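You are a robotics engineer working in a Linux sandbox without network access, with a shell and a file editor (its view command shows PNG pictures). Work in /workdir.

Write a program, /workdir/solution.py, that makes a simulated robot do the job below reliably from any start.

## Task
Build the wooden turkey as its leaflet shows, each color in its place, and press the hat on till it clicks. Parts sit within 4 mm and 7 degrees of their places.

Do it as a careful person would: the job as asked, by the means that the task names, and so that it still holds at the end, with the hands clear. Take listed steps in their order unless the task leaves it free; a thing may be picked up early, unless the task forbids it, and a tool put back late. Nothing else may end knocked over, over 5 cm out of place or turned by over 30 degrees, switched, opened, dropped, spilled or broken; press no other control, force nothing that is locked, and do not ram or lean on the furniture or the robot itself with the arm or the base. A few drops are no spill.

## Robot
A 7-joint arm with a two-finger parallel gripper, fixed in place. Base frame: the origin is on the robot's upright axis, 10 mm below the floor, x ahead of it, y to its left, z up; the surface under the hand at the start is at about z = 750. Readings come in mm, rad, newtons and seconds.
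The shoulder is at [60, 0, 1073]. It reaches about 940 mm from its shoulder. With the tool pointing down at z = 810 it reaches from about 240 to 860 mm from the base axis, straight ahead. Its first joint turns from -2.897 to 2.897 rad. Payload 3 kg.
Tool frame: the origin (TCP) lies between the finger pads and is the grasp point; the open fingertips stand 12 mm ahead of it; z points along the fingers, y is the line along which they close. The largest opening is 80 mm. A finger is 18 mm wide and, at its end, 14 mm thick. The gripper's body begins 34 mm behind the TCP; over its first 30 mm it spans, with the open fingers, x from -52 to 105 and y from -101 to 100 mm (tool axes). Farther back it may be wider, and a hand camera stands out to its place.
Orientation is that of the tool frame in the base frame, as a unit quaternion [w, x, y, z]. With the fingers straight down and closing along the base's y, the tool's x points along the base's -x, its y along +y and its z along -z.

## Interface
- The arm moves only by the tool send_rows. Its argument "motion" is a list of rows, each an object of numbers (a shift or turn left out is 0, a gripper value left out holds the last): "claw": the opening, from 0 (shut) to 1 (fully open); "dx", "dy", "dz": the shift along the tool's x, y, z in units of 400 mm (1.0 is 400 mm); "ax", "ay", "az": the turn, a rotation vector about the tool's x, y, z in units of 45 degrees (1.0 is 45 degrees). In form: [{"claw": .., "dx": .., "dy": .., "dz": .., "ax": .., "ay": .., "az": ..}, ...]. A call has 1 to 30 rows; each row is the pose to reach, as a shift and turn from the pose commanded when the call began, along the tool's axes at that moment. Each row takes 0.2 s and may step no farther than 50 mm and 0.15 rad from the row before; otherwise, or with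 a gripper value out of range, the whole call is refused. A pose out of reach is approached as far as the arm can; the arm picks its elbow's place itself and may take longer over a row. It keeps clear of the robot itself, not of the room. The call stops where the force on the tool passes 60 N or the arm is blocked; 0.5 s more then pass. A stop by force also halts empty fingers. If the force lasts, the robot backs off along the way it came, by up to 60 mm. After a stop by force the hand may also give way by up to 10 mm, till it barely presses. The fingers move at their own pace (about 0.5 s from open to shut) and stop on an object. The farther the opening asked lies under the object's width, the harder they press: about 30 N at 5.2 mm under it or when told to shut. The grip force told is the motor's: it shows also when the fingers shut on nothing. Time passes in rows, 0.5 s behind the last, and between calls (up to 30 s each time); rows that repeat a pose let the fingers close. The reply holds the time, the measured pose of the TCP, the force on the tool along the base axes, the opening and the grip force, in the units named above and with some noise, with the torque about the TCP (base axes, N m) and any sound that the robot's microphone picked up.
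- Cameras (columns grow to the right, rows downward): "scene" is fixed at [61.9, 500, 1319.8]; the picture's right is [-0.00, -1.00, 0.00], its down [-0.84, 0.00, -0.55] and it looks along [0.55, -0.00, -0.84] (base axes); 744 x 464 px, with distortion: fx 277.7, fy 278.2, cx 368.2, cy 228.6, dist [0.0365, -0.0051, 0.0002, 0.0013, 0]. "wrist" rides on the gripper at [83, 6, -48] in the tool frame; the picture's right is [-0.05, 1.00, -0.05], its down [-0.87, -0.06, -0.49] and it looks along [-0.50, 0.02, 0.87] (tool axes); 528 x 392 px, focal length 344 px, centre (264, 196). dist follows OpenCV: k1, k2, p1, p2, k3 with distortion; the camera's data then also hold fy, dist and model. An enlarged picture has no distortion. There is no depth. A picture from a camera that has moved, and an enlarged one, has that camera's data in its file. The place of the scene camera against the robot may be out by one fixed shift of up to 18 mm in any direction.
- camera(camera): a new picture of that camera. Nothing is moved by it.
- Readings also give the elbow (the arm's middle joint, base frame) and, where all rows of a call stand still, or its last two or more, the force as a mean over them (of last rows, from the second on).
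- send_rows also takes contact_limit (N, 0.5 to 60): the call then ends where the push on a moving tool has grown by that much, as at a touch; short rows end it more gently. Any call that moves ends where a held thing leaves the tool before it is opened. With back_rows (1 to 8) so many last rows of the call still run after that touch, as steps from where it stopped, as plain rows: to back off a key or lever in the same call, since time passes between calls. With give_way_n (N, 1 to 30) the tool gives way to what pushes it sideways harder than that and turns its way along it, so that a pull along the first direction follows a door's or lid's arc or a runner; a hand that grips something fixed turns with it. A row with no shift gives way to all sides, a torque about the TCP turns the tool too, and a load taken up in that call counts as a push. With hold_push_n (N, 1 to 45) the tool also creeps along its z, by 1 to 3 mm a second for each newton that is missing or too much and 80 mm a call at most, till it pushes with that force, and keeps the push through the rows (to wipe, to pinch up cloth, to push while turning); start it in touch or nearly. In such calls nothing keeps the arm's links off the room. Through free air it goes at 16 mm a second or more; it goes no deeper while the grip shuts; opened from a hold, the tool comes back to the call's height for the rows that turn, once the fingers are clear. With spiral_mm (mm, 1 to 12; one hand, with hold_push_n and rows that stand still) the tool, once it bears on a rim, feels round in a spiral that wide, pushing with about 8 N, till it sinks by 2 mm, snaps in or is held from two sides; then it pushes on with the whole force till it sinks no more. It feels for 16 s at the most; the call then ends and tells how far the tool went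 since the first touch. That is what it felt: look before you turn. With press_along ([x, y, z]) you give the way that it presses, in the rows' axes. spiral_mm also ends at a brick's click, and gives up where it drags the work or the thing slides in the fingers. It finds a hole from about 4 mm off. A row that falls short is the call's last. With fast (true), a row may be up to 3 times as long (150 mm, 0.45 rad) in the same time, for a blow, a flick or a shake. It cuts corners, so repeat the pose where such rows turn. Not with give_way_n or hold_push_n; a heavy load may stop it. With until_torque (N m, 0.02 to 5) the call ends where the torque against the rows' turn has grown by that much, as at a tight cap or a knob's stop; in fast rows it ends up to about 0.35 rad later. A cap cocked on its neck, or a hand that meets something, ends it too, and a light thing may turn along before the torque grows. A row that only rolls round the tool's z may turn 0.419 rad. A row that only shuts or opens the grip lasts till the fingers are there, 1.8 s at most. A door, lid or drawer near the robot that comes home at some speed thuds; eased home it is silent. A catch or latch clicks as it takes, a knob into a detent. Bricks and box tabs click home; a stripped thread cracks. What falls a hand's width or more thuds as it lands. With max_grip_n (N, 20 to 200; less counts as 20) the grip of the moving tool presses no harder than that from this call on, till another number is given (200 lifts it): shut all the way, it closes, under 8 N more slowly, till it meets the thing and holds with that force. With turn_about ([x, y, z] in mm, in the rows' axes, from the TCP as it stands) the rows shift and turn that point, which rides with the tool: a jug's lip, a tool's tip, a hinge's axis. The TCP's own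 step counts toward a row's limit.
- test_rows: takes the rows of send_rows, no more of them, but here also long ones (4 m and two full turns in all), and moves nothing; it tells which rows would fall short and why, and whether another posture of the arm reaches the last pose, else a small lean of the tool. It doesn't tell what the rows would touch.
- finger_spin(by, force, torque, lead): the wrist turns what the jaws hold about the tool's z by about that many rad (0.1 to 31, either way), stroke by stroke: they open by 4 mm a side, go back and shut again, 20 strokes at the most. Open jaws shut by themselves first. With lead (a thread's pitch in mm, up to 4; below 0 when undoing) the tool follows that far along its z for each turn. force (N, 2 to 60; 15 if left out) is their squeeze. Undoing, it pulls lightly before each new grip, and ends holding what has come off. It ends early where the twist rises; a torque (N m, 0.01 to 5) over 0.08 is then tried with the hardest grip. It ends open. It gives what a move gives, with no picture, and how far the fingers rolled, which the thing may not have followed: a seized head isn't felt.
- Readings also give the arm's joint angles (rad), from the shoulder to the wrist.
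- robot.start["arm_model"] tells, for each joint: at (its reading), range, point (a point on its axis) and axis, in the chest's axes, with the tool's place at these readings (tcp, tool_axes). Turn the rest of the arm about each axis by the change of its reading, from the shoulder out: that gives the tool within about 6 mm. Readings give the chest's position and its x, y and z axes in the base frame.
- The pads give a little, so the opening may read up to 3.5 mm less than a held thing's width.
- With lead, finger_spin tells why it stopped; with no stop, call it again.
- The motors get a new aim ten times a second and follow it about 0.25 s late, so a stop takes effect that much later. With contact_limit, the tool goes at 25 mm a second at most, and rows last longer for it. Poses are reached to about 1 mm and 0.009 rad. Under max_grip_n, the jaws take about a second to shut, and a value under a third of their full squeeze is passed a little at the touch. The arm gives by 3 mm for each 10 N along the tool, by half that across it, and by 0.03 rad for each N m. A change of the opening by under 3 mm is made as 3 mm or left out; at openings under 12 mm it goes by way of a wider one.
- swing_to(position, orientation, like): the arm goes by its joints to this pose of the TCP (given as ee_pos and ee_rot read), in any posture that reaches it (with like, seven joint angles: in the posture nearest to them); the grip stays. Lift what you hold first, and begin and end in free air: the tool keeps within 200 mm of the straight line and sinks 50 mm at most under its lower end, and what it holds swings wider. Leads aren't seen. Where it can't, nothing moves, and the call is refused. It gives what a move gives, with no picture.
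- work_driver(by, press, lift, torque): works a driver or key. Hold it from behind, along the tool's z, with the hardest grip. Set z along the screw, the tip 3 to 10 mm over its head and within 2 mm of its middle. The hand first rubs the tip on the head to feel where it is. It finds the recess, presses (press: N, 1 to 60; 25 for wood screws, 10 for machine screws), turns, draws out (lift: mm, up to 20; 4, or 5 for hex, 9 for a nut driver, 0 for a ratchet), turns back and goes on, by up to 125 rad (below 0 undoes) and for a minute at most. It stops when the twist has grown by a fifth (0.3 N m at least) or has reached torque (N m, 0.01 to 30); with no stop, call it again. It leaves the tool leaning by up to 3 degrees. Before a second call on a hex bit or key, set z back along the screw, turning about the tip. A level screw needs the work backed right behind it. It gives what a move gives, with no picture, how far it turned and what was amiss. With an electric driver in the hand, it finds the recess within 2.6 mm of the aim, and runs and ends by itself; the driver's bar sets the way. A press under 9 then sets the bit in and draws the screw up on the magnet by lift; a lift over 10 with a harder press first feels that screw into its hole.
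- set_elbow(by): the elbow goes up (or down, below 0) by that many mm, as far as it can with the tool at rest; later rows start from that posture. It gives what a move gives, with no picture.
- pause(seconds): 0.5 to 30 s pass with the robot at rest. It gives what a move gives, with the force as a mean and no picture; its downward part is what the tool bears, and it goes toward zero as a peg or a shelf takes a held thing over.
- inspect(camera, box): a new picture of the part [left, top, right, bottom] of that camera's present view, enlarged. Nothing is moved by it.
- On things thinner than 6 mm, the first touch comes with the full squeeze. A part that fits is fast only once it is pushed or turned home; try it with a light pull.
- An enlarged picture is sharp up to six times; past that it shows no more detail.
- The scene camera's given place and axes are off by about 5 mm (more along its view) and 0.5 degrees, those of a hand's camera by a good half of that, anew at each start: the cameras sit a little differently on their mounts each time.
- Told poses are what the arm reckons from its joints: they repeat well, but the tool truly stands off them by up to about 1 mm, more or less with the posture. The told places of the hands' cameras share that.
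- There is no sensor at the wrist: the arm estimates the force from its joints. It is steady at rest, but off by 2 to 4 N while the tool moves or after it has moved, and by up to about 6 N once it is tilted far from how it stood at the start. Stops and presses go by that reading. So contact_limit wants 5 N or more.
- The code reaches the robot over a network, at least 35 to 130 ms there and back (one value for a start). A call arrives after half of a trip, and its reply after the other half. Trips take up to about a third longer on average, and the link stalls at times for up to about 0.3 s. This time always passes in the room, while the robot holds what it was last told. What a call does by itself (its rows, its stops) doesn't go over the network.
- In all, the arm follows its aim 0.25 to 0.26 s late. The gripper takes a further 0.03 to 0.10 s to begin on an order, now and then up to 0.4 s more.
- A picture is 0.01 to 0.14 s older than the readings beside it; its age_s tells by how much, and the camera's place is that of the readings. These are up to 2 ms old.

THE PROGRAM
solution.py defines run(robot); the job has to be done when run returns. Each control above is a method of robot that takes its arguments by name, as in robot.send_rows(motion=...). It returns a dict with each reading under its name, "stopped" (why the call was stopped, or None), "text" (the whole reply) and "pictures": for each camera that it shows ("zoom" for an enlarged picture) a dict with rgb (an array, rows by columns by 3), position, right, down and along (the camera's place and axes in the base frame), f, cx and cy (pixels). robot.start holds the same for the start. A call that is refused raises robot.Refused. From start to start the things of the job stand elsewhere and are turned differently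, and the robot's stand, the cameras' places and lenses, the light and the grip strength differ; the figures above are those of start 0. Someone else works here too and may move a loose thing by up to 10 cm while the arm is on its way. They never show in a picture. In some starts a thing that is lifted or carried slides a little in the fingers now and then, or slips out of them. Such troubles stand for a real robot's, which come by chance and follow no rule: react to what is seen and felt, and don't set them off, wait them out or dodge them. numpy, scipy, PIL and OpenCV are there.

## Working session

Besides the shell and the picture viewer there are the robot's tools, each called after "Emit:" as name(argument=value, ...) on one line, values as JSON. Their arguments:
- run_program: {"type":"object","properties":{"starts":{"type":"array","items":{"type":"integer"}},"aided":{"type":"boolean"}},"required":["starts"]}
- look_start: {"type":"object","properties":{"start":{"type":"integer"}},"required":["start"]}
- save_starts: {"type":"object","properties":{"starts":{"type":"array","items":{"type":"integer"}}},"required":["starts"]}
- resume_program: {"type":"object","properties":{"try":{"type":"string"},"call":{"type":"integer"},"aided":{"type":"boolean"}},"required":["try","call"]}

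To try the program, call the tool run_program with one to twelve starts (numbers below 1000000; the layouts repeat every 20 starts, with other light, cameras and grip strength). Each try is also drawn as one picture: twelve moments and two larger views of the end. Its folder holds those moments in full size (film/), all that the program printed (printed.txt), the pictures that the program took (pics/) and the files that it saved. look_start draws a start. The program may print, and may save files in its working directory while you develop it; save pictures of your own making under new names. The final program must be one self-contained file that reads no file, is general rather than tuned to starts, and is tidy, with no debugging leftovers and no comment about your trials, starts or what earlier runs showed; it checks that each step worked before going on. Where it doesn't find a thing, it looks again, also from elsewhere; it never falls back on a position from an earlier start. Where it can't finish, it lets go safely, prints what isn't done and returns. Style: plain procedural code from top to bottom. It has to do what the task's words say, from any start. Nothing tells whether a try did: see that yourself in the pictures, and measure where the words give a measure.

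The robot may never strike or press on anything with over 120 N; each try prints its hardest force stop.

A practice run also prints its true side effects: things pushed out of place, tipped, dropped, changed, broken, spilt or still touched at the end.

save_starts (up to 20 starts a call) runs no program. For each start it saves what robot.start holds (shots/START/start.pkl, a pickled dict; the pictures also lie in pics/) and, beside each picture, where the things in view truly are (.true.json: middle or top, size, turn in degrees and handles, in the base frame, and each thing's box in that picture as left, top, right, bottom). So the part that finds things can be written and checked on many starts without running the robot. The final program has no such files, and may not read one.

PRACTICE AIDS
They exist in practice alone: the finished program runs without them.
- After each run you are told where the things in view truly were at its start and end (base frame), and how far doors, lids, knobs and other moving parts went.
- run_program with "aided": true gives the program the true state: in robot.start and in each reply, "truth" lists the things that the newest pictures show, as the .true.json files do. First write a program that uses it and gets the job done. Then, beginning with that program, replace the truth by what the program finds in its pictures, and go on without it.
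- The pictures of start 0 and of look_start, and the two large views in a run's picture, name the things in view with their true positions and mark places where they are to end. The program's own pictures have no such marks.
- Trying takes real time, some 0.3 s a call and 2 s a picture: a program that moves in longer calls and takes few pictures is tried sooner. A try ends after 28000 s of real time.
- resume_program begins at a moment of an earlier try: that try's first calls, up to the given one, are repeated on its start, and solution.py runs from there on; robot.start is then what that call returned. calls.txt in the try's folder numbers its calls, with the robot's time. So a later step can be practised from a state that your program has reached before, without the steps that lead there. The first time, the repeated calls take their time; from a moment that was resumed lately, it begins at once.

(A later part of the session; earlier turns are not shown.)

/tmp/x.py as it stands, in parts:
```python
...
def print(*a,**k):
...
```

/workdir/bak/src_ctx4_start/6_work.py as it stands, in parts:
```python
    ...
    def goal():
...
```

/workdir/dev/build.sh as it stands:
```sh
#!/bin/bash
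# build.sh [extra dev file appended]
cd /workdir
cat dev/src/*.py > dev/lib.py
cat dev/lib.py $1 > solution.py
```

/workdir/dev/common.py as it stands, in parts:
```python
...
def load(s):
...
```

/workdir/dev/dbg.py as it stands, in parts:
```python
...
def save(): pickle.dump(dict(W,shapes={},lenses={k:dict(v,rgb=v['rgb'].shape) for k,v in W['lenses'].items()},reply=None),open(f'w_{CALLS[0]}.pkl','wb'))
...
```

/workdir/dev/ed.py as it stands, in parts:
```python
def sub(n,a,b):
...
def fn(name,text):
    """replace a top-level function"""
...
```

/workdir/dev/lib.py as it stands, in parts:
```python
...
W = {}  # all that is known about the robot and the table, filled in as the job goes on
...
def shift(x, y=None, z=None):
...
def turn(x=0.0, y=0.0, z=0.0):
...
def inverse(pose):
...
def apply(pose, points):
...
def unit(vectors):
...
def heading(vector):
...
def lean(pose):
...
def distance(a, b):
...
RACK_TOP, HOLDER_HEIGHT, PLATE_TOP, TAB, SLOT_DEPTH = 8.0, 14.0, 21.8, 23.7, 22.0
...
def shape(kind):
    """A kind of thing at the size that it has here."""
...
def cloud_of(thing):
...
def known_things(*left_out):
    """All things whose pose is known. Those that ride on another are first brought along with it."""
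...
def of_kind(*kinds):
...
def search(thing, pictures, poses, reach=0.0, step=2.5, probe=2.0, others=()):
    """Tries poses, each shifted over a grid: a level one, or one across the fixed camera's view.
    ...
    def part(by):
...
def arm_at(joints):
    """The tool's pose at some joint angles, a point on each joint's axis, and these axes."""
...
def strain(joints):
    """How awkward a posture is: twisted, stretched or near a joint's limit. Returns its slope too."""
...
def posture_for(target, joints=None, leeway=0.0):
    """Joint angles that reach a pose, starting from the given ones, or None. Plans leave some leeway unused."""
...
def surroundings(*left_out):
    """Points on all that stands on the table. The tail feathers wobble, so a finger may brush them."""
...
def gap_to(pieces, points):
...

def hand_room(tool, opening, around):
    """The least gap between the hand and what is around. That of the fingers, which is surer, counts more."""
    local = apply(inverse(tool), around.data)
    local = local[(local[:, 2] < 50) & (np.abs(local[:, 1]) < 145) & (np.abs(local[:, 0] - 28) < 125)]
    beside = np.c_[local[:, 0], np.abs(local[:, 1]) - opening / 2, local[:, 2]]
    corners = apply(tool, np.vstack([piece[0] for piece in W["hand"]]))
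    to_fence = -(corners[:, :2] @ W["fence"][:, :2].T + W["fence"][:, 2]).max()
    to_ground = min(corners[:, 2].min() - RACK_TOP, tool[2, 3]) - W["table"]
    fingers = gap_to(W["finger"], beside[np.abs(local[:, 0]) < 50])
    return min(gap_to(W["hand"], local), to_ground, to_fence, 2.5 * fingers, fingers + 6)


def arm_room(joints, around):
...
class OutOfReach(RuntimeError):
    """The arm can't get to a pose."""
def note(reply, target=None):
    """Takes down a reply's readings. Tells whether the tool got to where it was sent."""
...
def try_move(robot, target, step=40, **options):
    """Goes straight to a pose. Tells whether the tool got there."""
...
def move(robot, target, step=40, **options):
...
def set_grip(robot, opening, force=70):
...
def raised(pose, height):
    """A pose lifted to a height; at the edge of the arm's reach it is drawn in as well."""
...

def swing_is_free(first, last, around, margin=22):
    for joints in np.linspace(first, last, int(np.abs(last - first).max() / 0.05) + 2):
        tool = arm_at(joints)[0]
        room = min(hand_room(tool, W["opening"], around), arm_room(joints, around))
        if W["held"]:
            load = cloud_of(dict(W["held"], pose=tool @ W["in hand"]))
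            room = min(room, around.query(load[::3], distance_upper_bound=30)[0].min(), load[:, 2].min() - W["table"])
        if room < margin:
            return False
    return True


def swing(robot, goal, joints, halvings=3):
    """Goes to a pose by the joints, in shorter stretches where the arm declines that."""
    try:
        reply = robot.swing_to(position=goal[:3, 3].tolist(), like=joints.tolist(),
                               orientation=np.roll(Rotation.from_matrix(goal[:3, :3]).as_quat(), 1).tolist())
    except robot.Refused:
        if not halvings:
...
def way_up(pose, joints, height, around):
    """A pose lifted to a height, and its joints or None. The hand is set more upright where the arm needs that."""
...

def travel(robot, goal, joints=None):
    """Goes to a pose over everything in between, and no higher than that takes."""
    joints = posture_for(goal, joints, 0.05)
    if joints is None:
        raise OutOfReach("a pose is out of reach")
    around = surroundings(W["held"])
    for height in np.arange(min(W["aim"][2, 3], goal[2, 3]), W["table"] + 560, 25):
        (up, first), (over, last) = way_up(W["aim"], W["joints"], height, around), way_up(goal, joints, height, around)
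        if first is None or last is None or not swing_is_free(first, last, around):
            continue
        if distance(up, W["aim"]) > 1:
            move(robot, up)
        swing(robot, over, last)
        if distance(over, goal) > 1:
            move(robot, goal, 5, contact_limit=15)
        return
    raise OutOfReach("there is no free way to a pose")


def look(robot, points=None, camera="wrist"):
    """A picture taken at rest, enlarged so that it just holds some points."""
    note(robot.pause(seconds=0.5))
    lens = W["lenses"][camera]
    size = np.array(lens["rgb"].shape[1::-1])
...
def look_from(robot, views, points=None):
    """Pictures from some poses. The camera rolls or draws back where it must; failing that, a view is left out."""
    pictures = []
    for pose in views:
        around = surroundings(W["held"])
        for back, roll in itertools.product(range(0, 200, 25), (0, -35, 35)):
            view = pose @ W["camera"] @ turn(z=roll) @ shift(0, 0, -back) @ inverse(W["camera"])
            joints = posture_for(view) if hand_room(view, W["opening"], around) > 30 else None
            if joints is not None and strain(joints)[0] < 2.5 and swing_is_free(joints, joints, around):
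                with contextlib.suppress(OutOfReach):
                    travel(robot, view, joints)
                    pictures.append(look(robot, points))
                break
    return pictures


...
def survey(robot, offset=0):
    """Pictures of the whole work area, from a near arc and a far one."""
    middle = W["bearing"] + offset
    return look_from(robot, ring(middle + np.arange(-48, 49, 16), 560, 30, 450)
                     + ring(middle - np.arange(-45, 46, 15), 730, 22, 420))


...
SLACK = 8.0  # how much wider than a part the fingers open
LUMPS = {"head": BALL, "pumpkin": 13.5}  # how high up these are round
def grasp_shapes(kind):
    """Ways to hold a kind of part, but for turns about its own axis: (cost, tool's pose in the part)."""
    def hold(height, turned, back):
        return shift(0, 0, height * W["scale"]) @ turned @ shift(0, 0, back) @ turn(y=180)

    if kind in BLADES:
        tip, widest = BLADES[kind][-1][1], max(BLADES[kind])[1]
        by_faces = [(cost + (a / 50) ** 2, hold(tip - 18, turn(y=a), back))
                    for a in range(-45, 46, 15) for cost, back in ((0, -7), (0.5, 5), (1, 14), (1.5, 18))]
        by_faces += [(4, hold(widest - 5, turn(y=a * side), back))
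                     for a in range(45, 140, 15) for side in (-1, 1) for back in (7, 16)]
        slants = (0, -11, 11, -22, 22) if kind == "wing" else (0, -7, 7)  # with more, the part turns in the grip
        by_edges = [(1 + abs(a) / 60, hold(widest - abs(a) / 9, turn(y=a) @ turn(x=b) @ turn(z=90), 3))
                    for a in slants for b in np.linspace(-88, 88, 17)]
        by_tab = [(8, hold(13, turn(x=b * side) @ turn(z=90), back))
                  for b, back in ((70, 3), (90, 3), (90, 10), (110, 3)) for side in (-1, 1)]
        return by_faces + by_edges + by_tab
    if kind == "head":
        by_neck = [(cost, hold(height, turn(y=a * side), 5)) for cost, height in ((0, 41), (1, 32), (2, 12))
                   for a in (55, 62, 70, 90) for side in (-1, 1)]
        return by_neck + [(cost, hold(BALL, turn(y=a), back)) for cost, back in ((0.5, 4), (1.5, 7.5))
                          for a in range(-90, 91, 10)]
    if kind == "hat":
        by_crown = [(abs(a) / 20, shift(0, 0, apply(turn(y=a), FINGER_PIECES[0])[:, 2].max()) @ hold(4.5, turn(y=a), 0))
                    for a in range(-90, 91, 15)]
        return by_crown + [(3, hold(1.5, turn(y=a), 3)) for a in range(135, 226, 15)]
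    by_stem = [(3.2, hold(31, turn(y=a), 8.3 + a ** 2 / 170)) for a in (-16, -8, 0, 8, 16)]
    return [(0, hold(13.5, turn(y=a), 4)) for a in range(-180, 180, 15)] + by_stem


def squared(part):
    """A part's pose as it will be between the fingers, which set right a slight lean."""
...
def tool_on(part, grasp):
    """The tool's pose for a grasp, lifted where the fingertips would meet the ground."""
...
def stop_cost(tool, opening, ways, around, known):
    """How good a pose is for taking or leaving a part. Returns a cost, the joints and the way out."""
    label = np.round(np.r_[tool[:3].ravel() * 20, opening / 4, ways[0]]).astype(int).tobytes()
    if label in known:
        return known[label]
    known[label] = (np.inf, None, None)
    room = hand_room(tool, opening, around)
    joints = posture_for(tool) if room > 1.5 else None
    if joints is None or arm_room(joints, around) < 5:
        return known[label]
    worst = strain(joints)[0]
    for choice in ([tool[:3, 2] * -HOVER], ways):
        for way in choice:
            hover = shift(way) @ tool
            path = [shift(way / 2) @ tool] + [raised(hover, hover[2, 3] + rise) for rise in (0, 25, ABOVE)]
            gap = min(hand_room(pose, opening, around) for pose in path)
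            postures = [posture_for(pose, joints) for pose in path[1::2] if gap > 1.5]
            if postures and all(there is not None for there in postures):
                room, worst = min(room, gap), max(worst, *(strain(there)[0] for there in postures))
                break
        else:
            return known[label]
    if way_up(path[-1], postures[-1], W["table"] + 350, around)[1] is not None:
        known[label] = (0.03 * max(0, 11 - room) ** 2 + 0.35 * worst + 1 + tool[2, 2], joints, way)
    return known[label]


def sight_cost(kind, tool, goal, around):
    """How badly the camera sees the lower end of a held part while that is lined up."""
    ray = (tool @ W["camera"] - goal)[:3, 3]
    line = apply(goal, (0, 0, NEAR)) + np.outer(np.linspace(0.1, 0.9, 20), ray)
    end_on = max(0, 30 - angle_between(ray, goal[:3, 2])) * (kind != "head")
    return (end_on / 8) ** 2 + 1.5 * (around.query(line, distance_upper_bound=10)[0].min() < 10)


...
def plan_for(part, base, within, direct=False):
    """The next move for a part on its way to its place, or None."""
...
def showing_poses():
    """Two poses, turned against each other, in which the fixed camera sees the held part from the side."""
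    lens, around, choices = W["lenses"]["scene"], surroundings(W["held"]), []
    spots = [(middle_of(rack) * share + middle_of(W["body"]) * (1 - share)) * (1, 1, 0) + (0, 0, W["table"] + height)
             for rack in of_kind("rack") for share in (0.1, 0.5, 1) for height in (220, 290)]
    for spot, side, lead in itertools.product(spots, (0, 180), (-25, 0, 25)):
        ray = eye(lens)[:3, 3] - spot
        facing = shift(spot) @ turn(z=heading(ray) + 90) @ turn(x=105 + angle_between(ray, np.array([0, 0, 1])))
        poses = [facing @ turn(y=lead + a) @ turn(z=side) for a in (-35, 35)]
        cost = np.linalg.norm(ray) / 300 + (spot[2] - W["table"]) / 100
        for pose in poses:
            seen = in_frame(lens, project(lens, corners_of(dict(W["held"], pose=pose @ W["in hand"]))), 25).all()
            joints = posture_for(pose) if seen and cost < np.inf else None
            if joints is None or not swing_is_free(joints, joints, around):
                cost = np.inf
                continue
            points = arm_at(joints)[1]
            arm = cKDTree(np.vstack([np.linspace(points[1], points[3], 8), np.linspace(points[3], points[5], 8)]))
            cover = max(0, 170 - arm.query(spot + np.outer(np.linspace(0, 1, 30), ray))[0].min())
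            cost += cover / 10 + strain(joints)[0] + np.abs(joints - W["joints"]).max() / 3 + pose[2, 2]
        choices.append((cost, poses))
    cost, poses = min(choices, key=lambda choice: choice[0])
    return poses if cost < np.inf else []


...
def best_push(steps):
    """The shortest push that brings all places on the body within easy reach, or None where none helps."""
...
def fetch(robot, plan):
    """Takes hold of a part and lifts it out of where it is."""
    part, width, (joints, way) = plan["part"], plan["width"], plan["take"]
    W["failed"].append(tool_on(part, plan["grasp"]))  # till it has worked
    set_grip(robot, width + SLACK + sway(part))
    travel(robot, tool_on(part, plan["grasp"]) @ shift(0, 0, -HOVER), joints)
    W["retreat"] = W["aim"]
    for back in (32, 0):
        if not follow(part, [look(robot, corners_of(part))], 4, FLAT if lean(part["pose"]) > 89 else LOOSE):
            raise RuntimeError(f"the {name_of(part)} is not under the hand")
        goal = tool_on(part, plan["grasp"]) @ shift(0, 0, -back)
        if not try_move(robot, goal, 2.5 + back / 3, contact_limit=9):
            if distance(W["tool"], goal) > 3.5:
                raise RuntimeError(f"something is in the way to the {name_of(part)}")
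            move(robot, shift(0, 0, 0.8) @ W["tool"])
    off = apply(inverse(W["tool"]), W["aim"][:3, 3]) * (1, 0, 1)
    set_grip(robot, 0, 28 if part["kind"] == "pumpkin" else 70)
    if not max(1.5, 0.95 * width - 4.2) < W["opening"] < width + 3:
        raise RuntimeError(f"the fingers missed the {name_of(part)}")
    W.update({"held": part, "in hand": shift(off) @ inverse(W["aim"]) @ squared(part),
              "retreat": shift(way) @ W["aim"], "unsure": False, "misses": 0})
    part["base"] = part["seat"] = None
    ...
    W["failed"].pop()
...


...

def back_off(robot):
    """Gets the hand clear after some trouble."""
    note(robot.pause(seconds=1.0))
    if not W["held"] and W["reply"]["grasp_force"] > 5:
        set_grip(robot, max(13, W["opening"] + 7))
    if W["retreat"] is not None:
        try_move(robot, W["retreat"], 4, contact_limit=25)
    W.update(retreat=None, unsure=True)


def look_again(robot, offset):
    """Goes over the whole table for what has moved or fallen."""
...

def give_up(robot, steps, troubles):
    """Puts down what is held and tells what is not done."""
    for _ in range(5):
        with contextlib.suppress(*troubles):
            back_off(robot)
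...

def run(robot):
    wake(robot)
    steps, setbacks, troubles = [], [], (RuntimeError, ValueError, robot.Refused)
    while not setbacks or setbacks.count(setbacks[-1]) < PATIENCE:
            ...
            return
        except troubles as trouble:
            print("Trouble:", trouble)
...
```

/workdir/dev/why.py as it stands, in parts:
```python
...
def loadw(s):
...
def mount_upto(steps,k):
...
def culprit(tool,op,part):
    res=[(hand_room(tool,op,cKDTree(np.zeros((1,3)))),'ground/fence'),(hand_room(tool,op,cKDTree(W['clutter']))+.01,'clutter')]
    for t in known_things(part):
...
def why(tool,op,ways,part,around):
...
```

View /workdir/view/s.png

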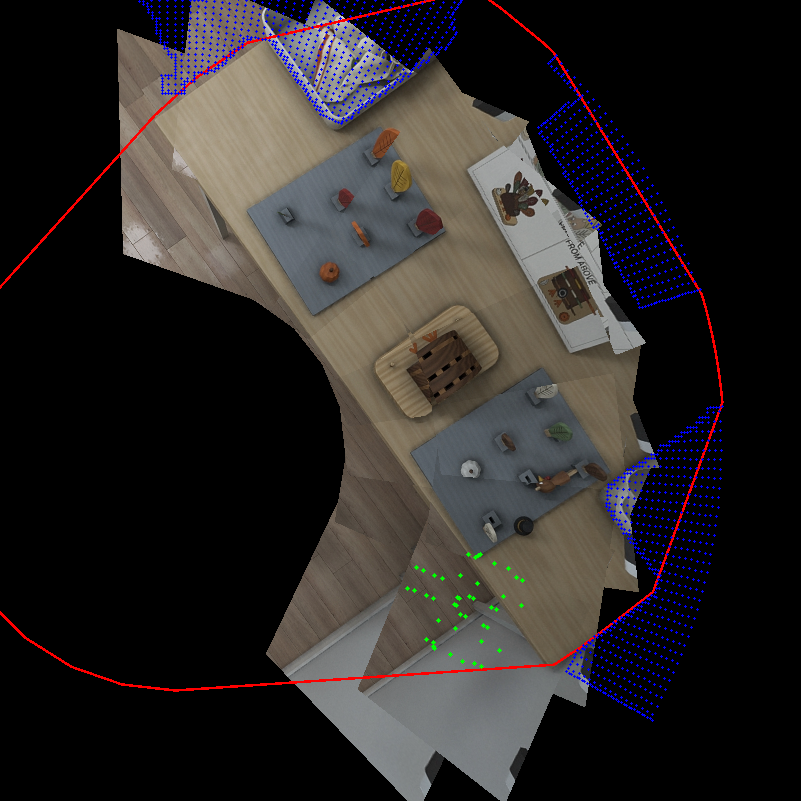

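```bash
cd /workdir; export OMP_NUM_THREADS=1 OPENBLAS_NUM_THREADS=1; cat > /tmp/t.py <<'E'
import sys,os;sys.path.insert(0,'dev')
from why import *
runs={}
for f in sorted(glob.glob('runs/*/w0.pkl')):
    r=f.split('/')[1]
    if r[:3] in('027','032','035','039','022','021'): runs[int(r.split('start')[1])%20]=r
for k,r in sorted(runs.items()):
    f=open(f'runs/{r}/rec.pkl','rb');R=[pickle.load(f) for _ in range(30)];loadw(r)
    racks=of_kind('rack');u=unit(sum(x['pose'][:2,0] for x in racks));nrm=heading(u)+90
    H=np.vstack([p[0] for p in W['hand']]);lat=np.array([[(apply(x[1]['tool'],H)[:,:2]@u).max(),(apply(x[1]['tool'],H)[:,:2]@u).min()] for x in R])
    F=W['fence'];i=np.argmax(F[:,:2]@u);j=np.argmin(F[:,:2]@u)
    print(k,r,'normal',round(nrm),'body',round(W['bearing']),'lat body',round(W['body']['pose'][:2,3]@u),'racks',[round(x['pose'][:2,3]@u) for x in racks],'fence R',round(-F[i,2]),'hand R',round(lat[:,0].max()),'| fence L',round(F[j,2]),'hand L',round(lat[:,1].min()))
E
python /tmp/t.py
```

```text
0 035_start100 normal 39 body 45 lat body -61 racks [222, -358] fence R 661 hand R 552 | fence L -738 hand L -614
1 035_start101 normal 24 body 13 lat body 106 racks [-232, 339] fence R 686 hand R 653 | fence L -588 hand L -511
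2 039_start122 normal 13 body 9 lat body 38 racks [-286, 322] fence R 709 hand R 594 | fence L -674 hand L -580
3 035_start103 normal 35 body 20 lat body 150 racks [-147, 447] fence R 829 hand R 674 | fence L -480 hand L -458
4 035_start104 normal 67 body 49 lat body 195 racks [-83, 490] fence R 849 hand R 685 | fence L -480 hand L -425
5 035_start105 normal 40 body 22 lat body 176 racks [-129, 468] fence R 818 hand R 688 | fence L -651 hand L -415
6 039_start126 normal 47 body 43 lat body 43 racks [-288, 318] fence R 705 hand R 622 | fence L -660 hand L -536
7 027_start87 normal 33 body 19 lat body 128 racks [-203, 378] fence R 783 hand R 666 | fence L -752 hand L -475
8 039_start128 normal 53 body 46 lat body 69 racks [-233, 360] fence R 728 hand R 656 | fence L -640 hand L -504
9 039_start129 normal 1 body -21 lat body 176 racks [-111, 461] fence R 823 hand R 709 | fence L -479 hand L -391
10 039_start130 normal 58 body 48 lat body 128 racks [-157, 429] fence R 770 hand R 674 | fence L -1098 hand L -469
11 039_start131 normal 53 body 46 lat body 70 racks [-234, 357] fence R 738 hand R 444 | fence L -968 hand L -313
12 035_start112 normal 54 body 39 lat body 177 racks [442, -165] fence R 810 hand R 690 | fence L -1098 hand L -432
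13 039_start133 normal 39 body 30 lat body 87 racks [-235, 337] fence R 710 hand R 642 | fence L -784 hand L -520
14 039_start134 normal 53 body 31 lat body 177 racks [475, -116] fence R 799 hand R 716 | fence L -552 hand L -406
15 035_start115 normal 36 body 19 lat body 151 racks [-145, 466] fence R 831 hand R 701 | fence L -531 hand L -409
16 039_start136 normal 37 body 26 lat body 108 racks [404, -187] fence R 792 hand R 671 | fence L -561 hand L -486
17 039_start137 normal 49 body 34 lat body 127 racks [-187, 420] fence R 793 hand R 686 | fence L -555 hand L -453
18 035_start118 normal 33 body 29 lat body 37 racks [-255, 318] fence R 704 hand R 615 | fence L -652 hand L -565
19 039_start139 normal 40 body 40 lat body -11 racks [-296, 289] fence R 665 hand R 558 | fence L -705 hand L -606
```

```bash
cd /workdir; python - <<'E'
import re,glob
for f in sorted(glob.glob('runs/02[7]*/log.txt')+glob.glob('runs/03[259]*/log.txt')):
    out=[];cur=None;k=0;seen=False;n=0
    for l in open(f):
        m=re.search(r'\[(\d+)\|.*FETCH call \d+ \w+ (\w+) cost \S+ w (\S+)',l)
        if m: cur=m[2][:2]+'%.0f'%float(m[3]);k=0;n+=1
        m=re.search(r'\[(\d+)\|.*hold \d+ \[.*?\] \[(.*?)\] w',l)
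        if m:
            v=[float(x) for x in m[2].split()];d=sum(x*x for x in v[:3])**.5;k+=1
            if d>2.3: out.append(f'#{n}{cur}@{k}:{d:.0f}')
        if 'TROUBLE' in l and 'slipped' in l: out.append(f"#{n}{cur}@{k}:SLIP({'swing' if 'swing' in l else 'fetch' if 'fetch' in l else 'other'})")
    print(f[5:-8],n,' '.join(out))
E
```

```text
027_start81 17 
027_start87 16 #6sm32@1:5 #6sm32@2:4
027_start88 16 #13he21@2:6 #16pu6@1:SLIP(swing)
027_start89 16 
027_start90 20 #1la45@3:5 #1la45@6:3 #1la45@10:3 #2la45@1:3 #13wi35@2:3 #18ha24@2:4 #18ha24@4:3
027_start91 18 #1la6@1:5 #6sm34@2:4 #17pu5@3:SLIP(other)
032_start93 17 
032_start94 16 
032_start95 18 #1la44@1:3 #6sm33@3:6 #6sm33@4:3
032_start96 16 #1la6@1:19 #12he22@5:3 #14ha24@1:3
032_start97 16 
032_start98 0 
035_start100 16 #12he37@1:2
035_start101 17 
035_start102 6 #4la6@1:18
035_start103 16 #16pu38@2:3
035_start104 16 
035_start105 17 #1la44@3:4
035_start106 17 
035_start108 22 #10wi36@1:SLIP(swing) #18pu6@1:SLIP(swing) #20pu7@1:SLIP(swing) #21pu7@1:SLIP(other)
035_start112 15 #7sm32@2:12 #8sm6@2:3 #12he21@1:6
035_start115 17 
035_start118 16 
035_start119 3 #2la6@0:SLIP(fetch)
039_start122 19 #8sm6@1:SLIP(swing) #11sm31@2:5 #13wi33@2:4 #16he33@1:2
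039_start126 15 #15pu6@2:4 #15pu6@4:SLIP(swing)
039_start127 0 
039_start128 17 
039_start129 16 #1la45@3:4 #3la6@1:19
039_start130 18 #1la45@4:2
039_start131 16 
039_start133 20 #4la6@1:SLIP(swing)
039_start134 12 #10wi36@2:2
039_start136 17 #6sm33@2:5 #6sm33@3:4 #15ha24@2:5 #15ha24@3:2
039_start137 17 #5la6@1:15
039_start139 17 
```

```bash
cd /workdir; export OMP_NUM_THREADS=1 OPENBLAS_NUM_THREADS=1; cat > /tmp/e.py <<'E'
from ed import *
fn('hand_room','''
def hand_room(tool, opening, around):
    """The least gap between the hand and what is around. That of the fingers, which is surer, counts more."""
    local = apply(inverse(tool), around.data)
    local = local[(local[:, 2] < 50) & (np.abs(local[:, 1]) < 145) & (np.abs(local[:, 0] - 28) < 125)]
    beside = np.c_[local[:, 0], np.abs(local[:, 1]) - opening / 2, local[:, 2]]
    to_ground = min(hand_corners(tool)[:, 2].min() - RACK_TOP, tool[2, 3]) - W["table"]
    fingers = gap_to(W["finger"], beside[np.abs(local[:, 0]) < 50])
    return min(gap_to(W["hand"], local), to_ground, 2.5 * fingers, fingers + 6)
''')
sub(3,'def hand_room(','''def hand_corners(tool):
    return apply(tool, np.vstack([corners for corners, _ in W["hand"]]))


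def fence_room(tool):
    return -(hand_corners(tool)[:, :2] @ W["fence"][:, :2].T + W["fence"][:, 2]).max()


def hand_room(''')
fn('swing_is_free','''
def swing_is_free(first, last, around, margin=22):
    """Whether the arm has room between two postures. A hand that is at the fence may always leave it."""
    least = min(10, fence_room(arm_at(first)[0]) - 4)
    for joints in np.linspace(first, last, int(np.abs(last - first).max() / 0.05) + 2):
        tool = arm_at(joints)[0]
        room = min(hand_room(tool, W["opening"], around), arm_room(joints, around))
        if W["held"]:
            load = cloud_of(dict(W["held"], pose=tool @ W["in hand"]))
            room = min(room, around.query(load[::3], distance_upper_bound=30)[0].min(), load[:, 2].min() - W["table"])
        if room < margin or fence_room(tool) < least:
            return False
    return True


def is_roomy(joints, around):
    return joints is not None and fence_room(arm_at(joints)[0]) > 25 and swing_is_free(joints, joints, around)
''')
fn('travel','''
def travel(robot, goal, joints=None):
    """Goes to a pose over everything in between, and no higher than that takes; if need be, by the table's middle."""
    joints = posture_for(goal, joints, 0.05)
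    if joints is None:
        raise OutOfReach("a pose is out of reach")
    around, heights = surroundings(W["held"]), np.arange(min(W["aim"][2, 3], goal[2, 3]), W["table"] + 560, 25)
    for inward, height in itertools.product((0, 0.6), heights):
        (up, first), (over, last) = way_up(W["aim"], W["joints"], height, around), way_up(goal, joints, height, around)
        if first is None or last is None:
            continue
        detour = [np.r_[end[0] + inward * (np.radians(W["bearing"]) - end[0]), end[1:]] for end in (first, last) if inward]
        if all(swing_is_free(*stretch, around) for stretch in zip([first, *detour], [*detour, last])):
            if distance(up, W["aim"]) > 1:
                move(robot, up)
            for between in detour:
                swing(robot, arm_at(between)[0], between)
            swing(robot, over, last)
            if distance(over, goal) > 1:
                move(robot, goal, 5, contact_limit=15)
            return
    raise OutOfReach("there is no free way to a pose")
''')
sub(3,'''            if joints is not None and strain(joints)[0] < 2.5 and swing_is_free(joints, joints, around):''','''            if is_roomy(joints, around) and strain(joints)[0] < 2.5:''')
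sub(3,'''                break
    return pictures''','''                break
    if len(views) > 2 and not pictures:
        raise OutOfReach("the camera could not be brought into place")
    return pictures''')
sub(5,'''            if joints is None or not swing_is_free(joints, joints, around):''','''            if not is_roomy(joints, around):''')
sub(5,'''    room = hand_room(tool, opening, around)
''','''    room = min(hand_room(tool, opening, around), fence_room(tool) - 5)
''')
sub(5,'''gap = min(hand_room(pose, opening, around) for pose in path)''','''gap = min(min(hand_room(pose, opening, around), fence_room(pose) - 14) for pose in path)''')
sub(4,'np.arange(-45, 46, 15)','np.arange(-39, 40, 13)')
fn('back_off','''
def back_off(robot):
    """Gets the hand clear after some trouble."""
    note(robot.pause(seconds=1.0))
    if not W["held"] and W["reply"]["grasp_force"] > 5:
        set_grip(robot, max(13, W["opening"] + 7))
    if W["retreat"] is not None:
        try_move(robot, W["retreat"], 4, contact_limit=25)
    W.update(retreat=None, unsure=True)
    try_move(robot, raised(W["aim"], W["table"] + 250), 10, contact_limit=15)
''')
sub(6,'''steps, setbacks, troubles = [], [], (RuntimeError, ValueError, robot.Refused)''','''steps, setbacks = [], []''')
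sub(6,'''except troubles as trouble:''','''except Exception as trouble:  # whatever it is, the way on is to get clear and look again''')
sub(6,'''    give_up(robot, steps, troubles)''','''    give_up(robot, steps)''')
sub(6,'''def give_up(robot, steps, troubles):''','''def give_up(robot, steps):''')
sub(6,'''contextlib.suppress(*troubles)''','''contextlib.suppress(Exception)''')
E
cd dev; PYTHONPATH=$PYTHONPATH:. python /tmp/e.py; cd ..; dev/build.sh dev/dbg.py
cat >> dev/why.py <<'E'
LAY='035_start100 035_start101 039_start122 035_start103 035_start104 035_start105 039_start126 027_start87 039_start128 039_start129 039_start130 039_start131 035_start112 039_start133 039_start134 035_start115 039_start136 039_start137 035_start118 039_start139'.split()
def pushed(s):
    import os
    steps=loadw(s);f=f'dev/world/pushed_{s}.npy'
    if not os.path.exists(f):
        push=best_push(steps);np.save(f,shift(push[2]*push[0])@W['body']['pose'] if push else W['body']['pose'])
    W['body']['pose']=np.load(f);known_things();return steps
E
cat > dev/t_pump.py <<'E'
from why import *
g0=lib.grasp_shapes
lib.grasp_shapes=lambda k:[g for g in g0(k) if k!='pumpkin' or g[0]==0]
for s in LAY[int(sys.argv[1])::2]:
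    steps=pushed(s);mount_upto(steps,5);b=W['body']['pose'];out=f"{s} r{np.linalg.norm(b[:2,3]):.0f} face {(heading(-b[:,1])-heading(-b[:,3])+180)%360-180:.0f}:"
    for place in steps[5]:
        p=[p for p in W['parts'] if (p['kind'],p['colour'])==place[:2]][0]
        m=plan_for(p,*place[2:],True);out+='  '+(f"{m['cost']:.1f}(t{180-lean(tool_on(p,m['grasp'])):.0f})" if m else 'none')
        p.update(base=place[2],within=place[3]);known_things()
    print(out,flush=True)
E
(timeout 550 python dev/t_pump.py 0 > /tmp/a.txt 2>&1 &  timeout 550 python dev/t_pump.py 1 > /tmp/b.txt 2>&1; wait); cat /tmp/a.txt /tmp/b.txt | cut -c1-330
```

```text
035_start100 r530 face 169:  7.7(t45)  7.8(t45)
039_start122 r620 face -84:  none  9.1(t45)
035_start104 r585 face -79:  8.6(t45)  9.9(t45)
039_start126 r562 face -84:  none  8.2(t45)
039_start128 r517 face 164:  7.8(t45)  7.8(t45)
039_start130 r707 face -33:  7.8(t45)  8.8(t45)
035_start112 r561 face -108:  8.0(t45)  7.3(t45)
039_start134 r484 face -140:  7.8(t45)  7.7(t45)
039_start136 r528 face 56:  9.0(t45)  8.2(t45)
035_start118 r633 face -2:  9.1(t45)  8.7(t45)
035_start101 r573 face -82:  7.9(t45)  7.9(t45)
035_start103 r523 face 168:  3.0(t30)  1.7(t39)
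035_start105 r484 face 137:  3.4(t30)  9.6(t45)
027_start87 r586 face -75:  9.0(t45)  8.8(t45)
039_start129 r470 face 126:  8.3(t45)  10.0(t45)
039_start131 r601 face -41:  7.8(t45)  8.4(t45)
039_start133 r622 face -59:  8.6(t45)  9.4(t45)
035_start115 r507 face 122:  8.7(t45)  8.1(t45)
039_start137 r493 face 133:  8.1(t45)  7.7(t45)
039_start139 r650 face 164:  3.2(t30)  none
```

```bash
cd /workdir; export OMP_NUM_THREADS=1 OPENBLAS_NUM_THREADS=1; cat > /tmp/t.py <<'E'
import sys;sys.path.insert(0,'dev')
from why import *
for s in ('035_start100','035_start118'):
  steps=pushed(s);mount_upto(steps,5);place=steps[5][1]
  p=[p for p in W['parts'] if (p['kind'],p['colour'])==place[:2]][0];around=surroundings(p);goal=place[2]['pose']
  m=plan_for(p,*place[2:],True);print(m['cost'],m['width'])
  for a in (-45,-37,-30,-22,-15,0,15,22,30,37,45):
    G=shift(0,0,13.5*W['scale'])@turn(y=a)@shift(0,0,4)@turn(y=180);G=inverse(squared(p))@tool_on(p,G);res=[]
    for r in range(0,360,10):
        T=goal@turn(z=r)@G
        if hand_room(T,39+SLACK,around)>-2: res.append(f"{r}:"+str(why(T,39+SLACK,[np.array([0,0,60.]),np.array([0,0,32.])],p,around))+f"/{sight_cost('pumpkin',T,goal,around):.0f}")
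    print(a,round(G[2,3],1),round(gap_to(W['hand'],apply(inverse(G),shape('pumpkin')['cloud']))),' '.join(res))
E
python /tmp/t.py
```

```text
3.3422471982125797 5.8393879846215295
-45 16.0 20 
-37 16.4 19 
-30 16.7 18 80:OK2.6body4/0 90:OK1.8body4/0 100:OK1.6body4/0 110:OK1.8body4/0 120:OK1.6body4/0 130:OK2.1wing3/0 140:OK2.4wing4/0 150:out1 wing0/0 160:out1 wing-9/0
-22 16.9 17 90:OK2.5wing2/0 100:hit wing1/0 110:hit wing-1/0 120:hit wing-1/0 130:hit wing-1/0 140:hit wing0/0 150:hit wing1/0
-15 17.1 16 
0 17.2 16 
15 17.1 16 
22 16.9 17 
30 16.7 18 310:hit small-0/0 320:hit head-0/0 330:out0 hat-0/0 340:out0 hat-0/0
37 16.4 19 250:hit body-1/2 260:OK2.2body3/2 270:OK1.7body4/2 280:OK2.2body3/2 290:OK2.4small2/2 300:OK2.2body3/2 310:OK2.4body3/2 320:OK2.9body4/2 330:out1 wing1/2 340:out1 wing-9/2 350:hit wing1/2
45 16.0 20 0:hit wing1/5 250:hit body1/5 260:OK2.3body3/5 270:OK2.4body3/5 280:OK2.4body3/5 290:OK1.7body4/5 300:OK2.2body3/5 310:OK2.6body2/5 320:OK2.6body2/5 330:out2 wing-10/5 340:out1 wing-9/5 350:out1 wing-13/5
3.3018829812690007 6.341430670875896
-45 16.3 21 
-37 16.4 20 
-30 16.3 19 80:reach/0 90:reach/0 100:OK2.8body3/0 110:OK2.8body3/0 120:OK3.0body3/0 130:OK3.0wing2/0 140:OK3.1wing2/0 150:out1 wing-2/0 160:hit wing1/0
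-22 16.4 18 90:hit wing1/0 100:hit wing1/0 110:hit wing-1/0 130:hit wing-2/0 140:hit wing-1/0 150:hit wing1/0
-15 16.6 17 
0 16.7 17 
15 16.6 17 
22 16.4 18 
30 16.3 19 320:hit head-1/0
37 16.4 20 250:hit body-1/2 260:reach/2 270:reach/2 280:reach/2 290:reach/2 300:hit small0/2 310:hit small1/2 320:OK2.8body3/2 330:out1 wing-2/2 340:out1 wing-12/2 350:hit wing1/2
45 16.3 21 0:hit wing1/5 250:hit body1/5 260:reach/5 270:reach/5 280:reach/5 290:reach/5 300:OK3.3body3/5 310:OK3.3body3/5 320:OK2.7body3/5 330:out1 wing-2/5 340:out1 wing-12/5 350:out1 wing-14/5
```

```bash
cd /workdir; grep -l "pumpkin cost [0-9.]* w 3" runs/*/log.txt | tr '\n' ' '; grep -A14 "FETCH.*pumpkin" runs/035_start103/log.txt | sed -E "s/\{\"joints allow[^]]*\]\}//; s/  +/ /g" | cut -c1-150 | grep -v "follow.*\(large\|small\)"
```

```text
runs/024_start63/log.txt runs/027_start81/log.txt runs/035_start103/log.txt runs/035_start105/log.txt runs/035_start108/log.txt runs/039_start139/log.txt [1060|121] FETCH call 678 orange pumpkin cost 3.0 w 39.6 tilt 30 to peg
[1068|121] follow orange pumpkin [179] [0.97, 0.97] [-0.5 0.1 0.2 -0.1 0.3 -0.2] 
[1071|121] follow orange pumpkin [180] [0.98, 0.98] [ 0.5 0.1 0.2 0.2 -0.6 0.2] 
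[1080|121] hold 181 [0.93, 0.94, 0.93, 0.44] [-0.7 0.1 -0.6 -0.1 1. -0.3] w 37.6 
[1080|121] PUT call 691 orange pumpkin cost 3.0 to peg
[1083|121] mv [ 0.4 -1.4 -0.1] F [ 0.1 0.3 -1.3] None 
[1084|121] hold 182 [0.93, 0.93, 0.93, 0.87] [ 0.3 0.1 0.4 0.2 -0.4 -0. ] w 37.6 
[1084|121] follow body [182] [0.66, 0.66] [-0. -0.1 0.2 0. 0. 0.1] 
[1090|121] hold 183 [0.91, 0.91, 0.91, 0.91] [ 0. 0. -0. -0. 0. -0.] w 37.6 
[1090|121] follow body [182, 183] [0.74, 0.74] [ 0.3 0. 0.2 0. 0. -0. ] 
[1097|121] set_in True [-0.1 0.2 -0.1] 
[1097|121] release F [-0.3 -0.9 3.5]
[1102|121] ADV call 702
[1112|122] EXAMINE white pumpkin 186 [0.8, 0.8, 0.47, 0.8, 0.71] [ 0.8 -1.5 -0.4 -3.7 -3.4 -1.8] at [ 627.4 -281.1 765.3] lean 63.4
[1112|124] FETCH call 711 white pumpkin cost 3.2 w 38.3 tilt 35 to peg
[1121|125] follow white pumpkin [187] [0.85, 0.85] [0.1 0.7 0.1 2.2 0.4 0.1] 
[1124|125] follow white pumpkin [188] [0.85, 0.85] [-0.1 1. 0.2 2.9 0.6 -0. ] 
[1133|125] hold 189 [0.26, 0.37, 0.35, 0.26] [ 0. 0. -0. 0. -0. -0.] w 38.1 
[1133|125] PUT call 724 white pumpkin cost 3.2 to peg
[1145|125] hold 190 [0.61, 0.61, 0.62, 0.38] [-0.3 -3. -0.8 -3.6 1.7 -0.2] w 38.1 UNSURE
[1145|125] follow body [190] [0.81, 0.81] [-0.7 -0.1 -0.4 0. -0. -0.1] 
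[1145|125] ADV call 729
[1152|126] hold 191 [0.44, 0.45, 0.46, 0.46] [ 0. 0. 0. 0. -0. -0.] w 38.1 
[1158|127] hold 193 [0.47, 0.57, 0.49, 0.41] [ 0. 0. 0. -0. 0. -0.] w 38.1 
[1159|128] MEASURE 194 [0.8, 0.79, 0.78] [ 2. -0.6 -1.1 -3.2 -4. -0.6] 
[1159|128] PUT call 739 white pumpkin cost 2.6 to peg
[1168|128] hold 195 [0.68, 0.54, 0.61, 0.61] [-0.4 -0.9 0.1 -1.5 2.2 0.5] w 38.1 
[1168|128] follow body [195] [0.84, 0.84] [ 0.3 -0.1 -0.1 0. -0. 0. ] 
[1174|128] hold 196 [0.47, 0.33, 0.34, 0.37] [ 0. 0. 0. -0. 0. -0.] w 38.1 
```

```bash
cd /workdir; export OMP_NUM_THREADS=1 OPENBLAS_NUM_THREADS=1; cat > /tmp/e.py <<'E'
from ed import *
sub(5,'''    by_stem = [(3.2, hold(31, turn(y=a), 8.3 + a ** 2 / 170)) for a in (-16, -8, 0, 8, 16)]
    return [(0, hold(13.5, turn(y=a), 4)) for a in range(-180, 180, 15)] + by_stem''','''    by_stem = [(6.5, hold(31, turn(y=a), 8.3 + a ** 2 / 170)) for a in (-16, -8, 0, 8, 16)]  # a poor hold
    return [(0, hold(13.5, turn(y=a), 4)) for a in (*range(-180, 180, 15), -26, -22, 34, 38)] + by_stem''')
sub(5,'''(kind != "head")''','''(kind not in LUMPS)''')
sub(6,'''28 if part["kind"] == "pumpkin" else 70''','''28 if part["kind"] == "pumpkin" and width < 15 else 70''')
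E
cd dev; PYTHONPATH=$PYTHONPATH:. python /tmp/e.py; cd ..; dev/build.sh dev/dbg.py
(timeout 550 python dev/t_pump.py 0 > /tmp/a.txt 2>&1 &  timeout 550 python dev/t_pump.py 1 > /tmp/b.txt 2>&1; wait); cat /tmp/a.txt /tmp/b.txt | cut -c1-330
```

```text
035_start100 r530 face 169:  2.3(t38)  2.2(t38)
039_start122 r620 face -84:  3.1(t34)  2.9(t38)
035_start104 r585 face -79:  2.5(t38)  2.8(t34)
039_start126 r562 face -84:  3.3(t34)  2.1(t38)
039_start128 r517 face 164:  2.1(t38)  2.0(t34)
039_start130 r707 face -33:  2.6(t38)  2.9(t38)
035_start112 r561 face -108:  2.8(t38)  2.3(t38)
039_start134 r484 face -140:  2.2(t38)  1.8(t38)
039_start136 r528 face 56:  3.6(t38)  2.4(t38)
035_start118 r633 face -2:  3.5(t38)  3.1(t38)
035_start101 r573 face -82:  2.0(t38)  2.2(t38)
035_start103 r523 face 168:  1.9(t34)  1.3(t26)
035_start105 r484 face 137:  2.2(t34)  2.2(t38)
027_start87 r586 face -75:  2.7(t38)  2.7(t38)
039_start129 r470 face 126:  2.4(t38)  2.6(t34)
039_start131 r601 face -41:  2.2(t38)  3.4(t38)
039_start133 r622 face -59:  3.2(t34)  3.2(t38)
035_start115 r507 face 122:  3.0(t38)  2.1(t38)
039_start137 r493 face 133:  2.2(t38)  1.9(t38)
039_start139 r650 face 164:  2.3(t34)  none
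```

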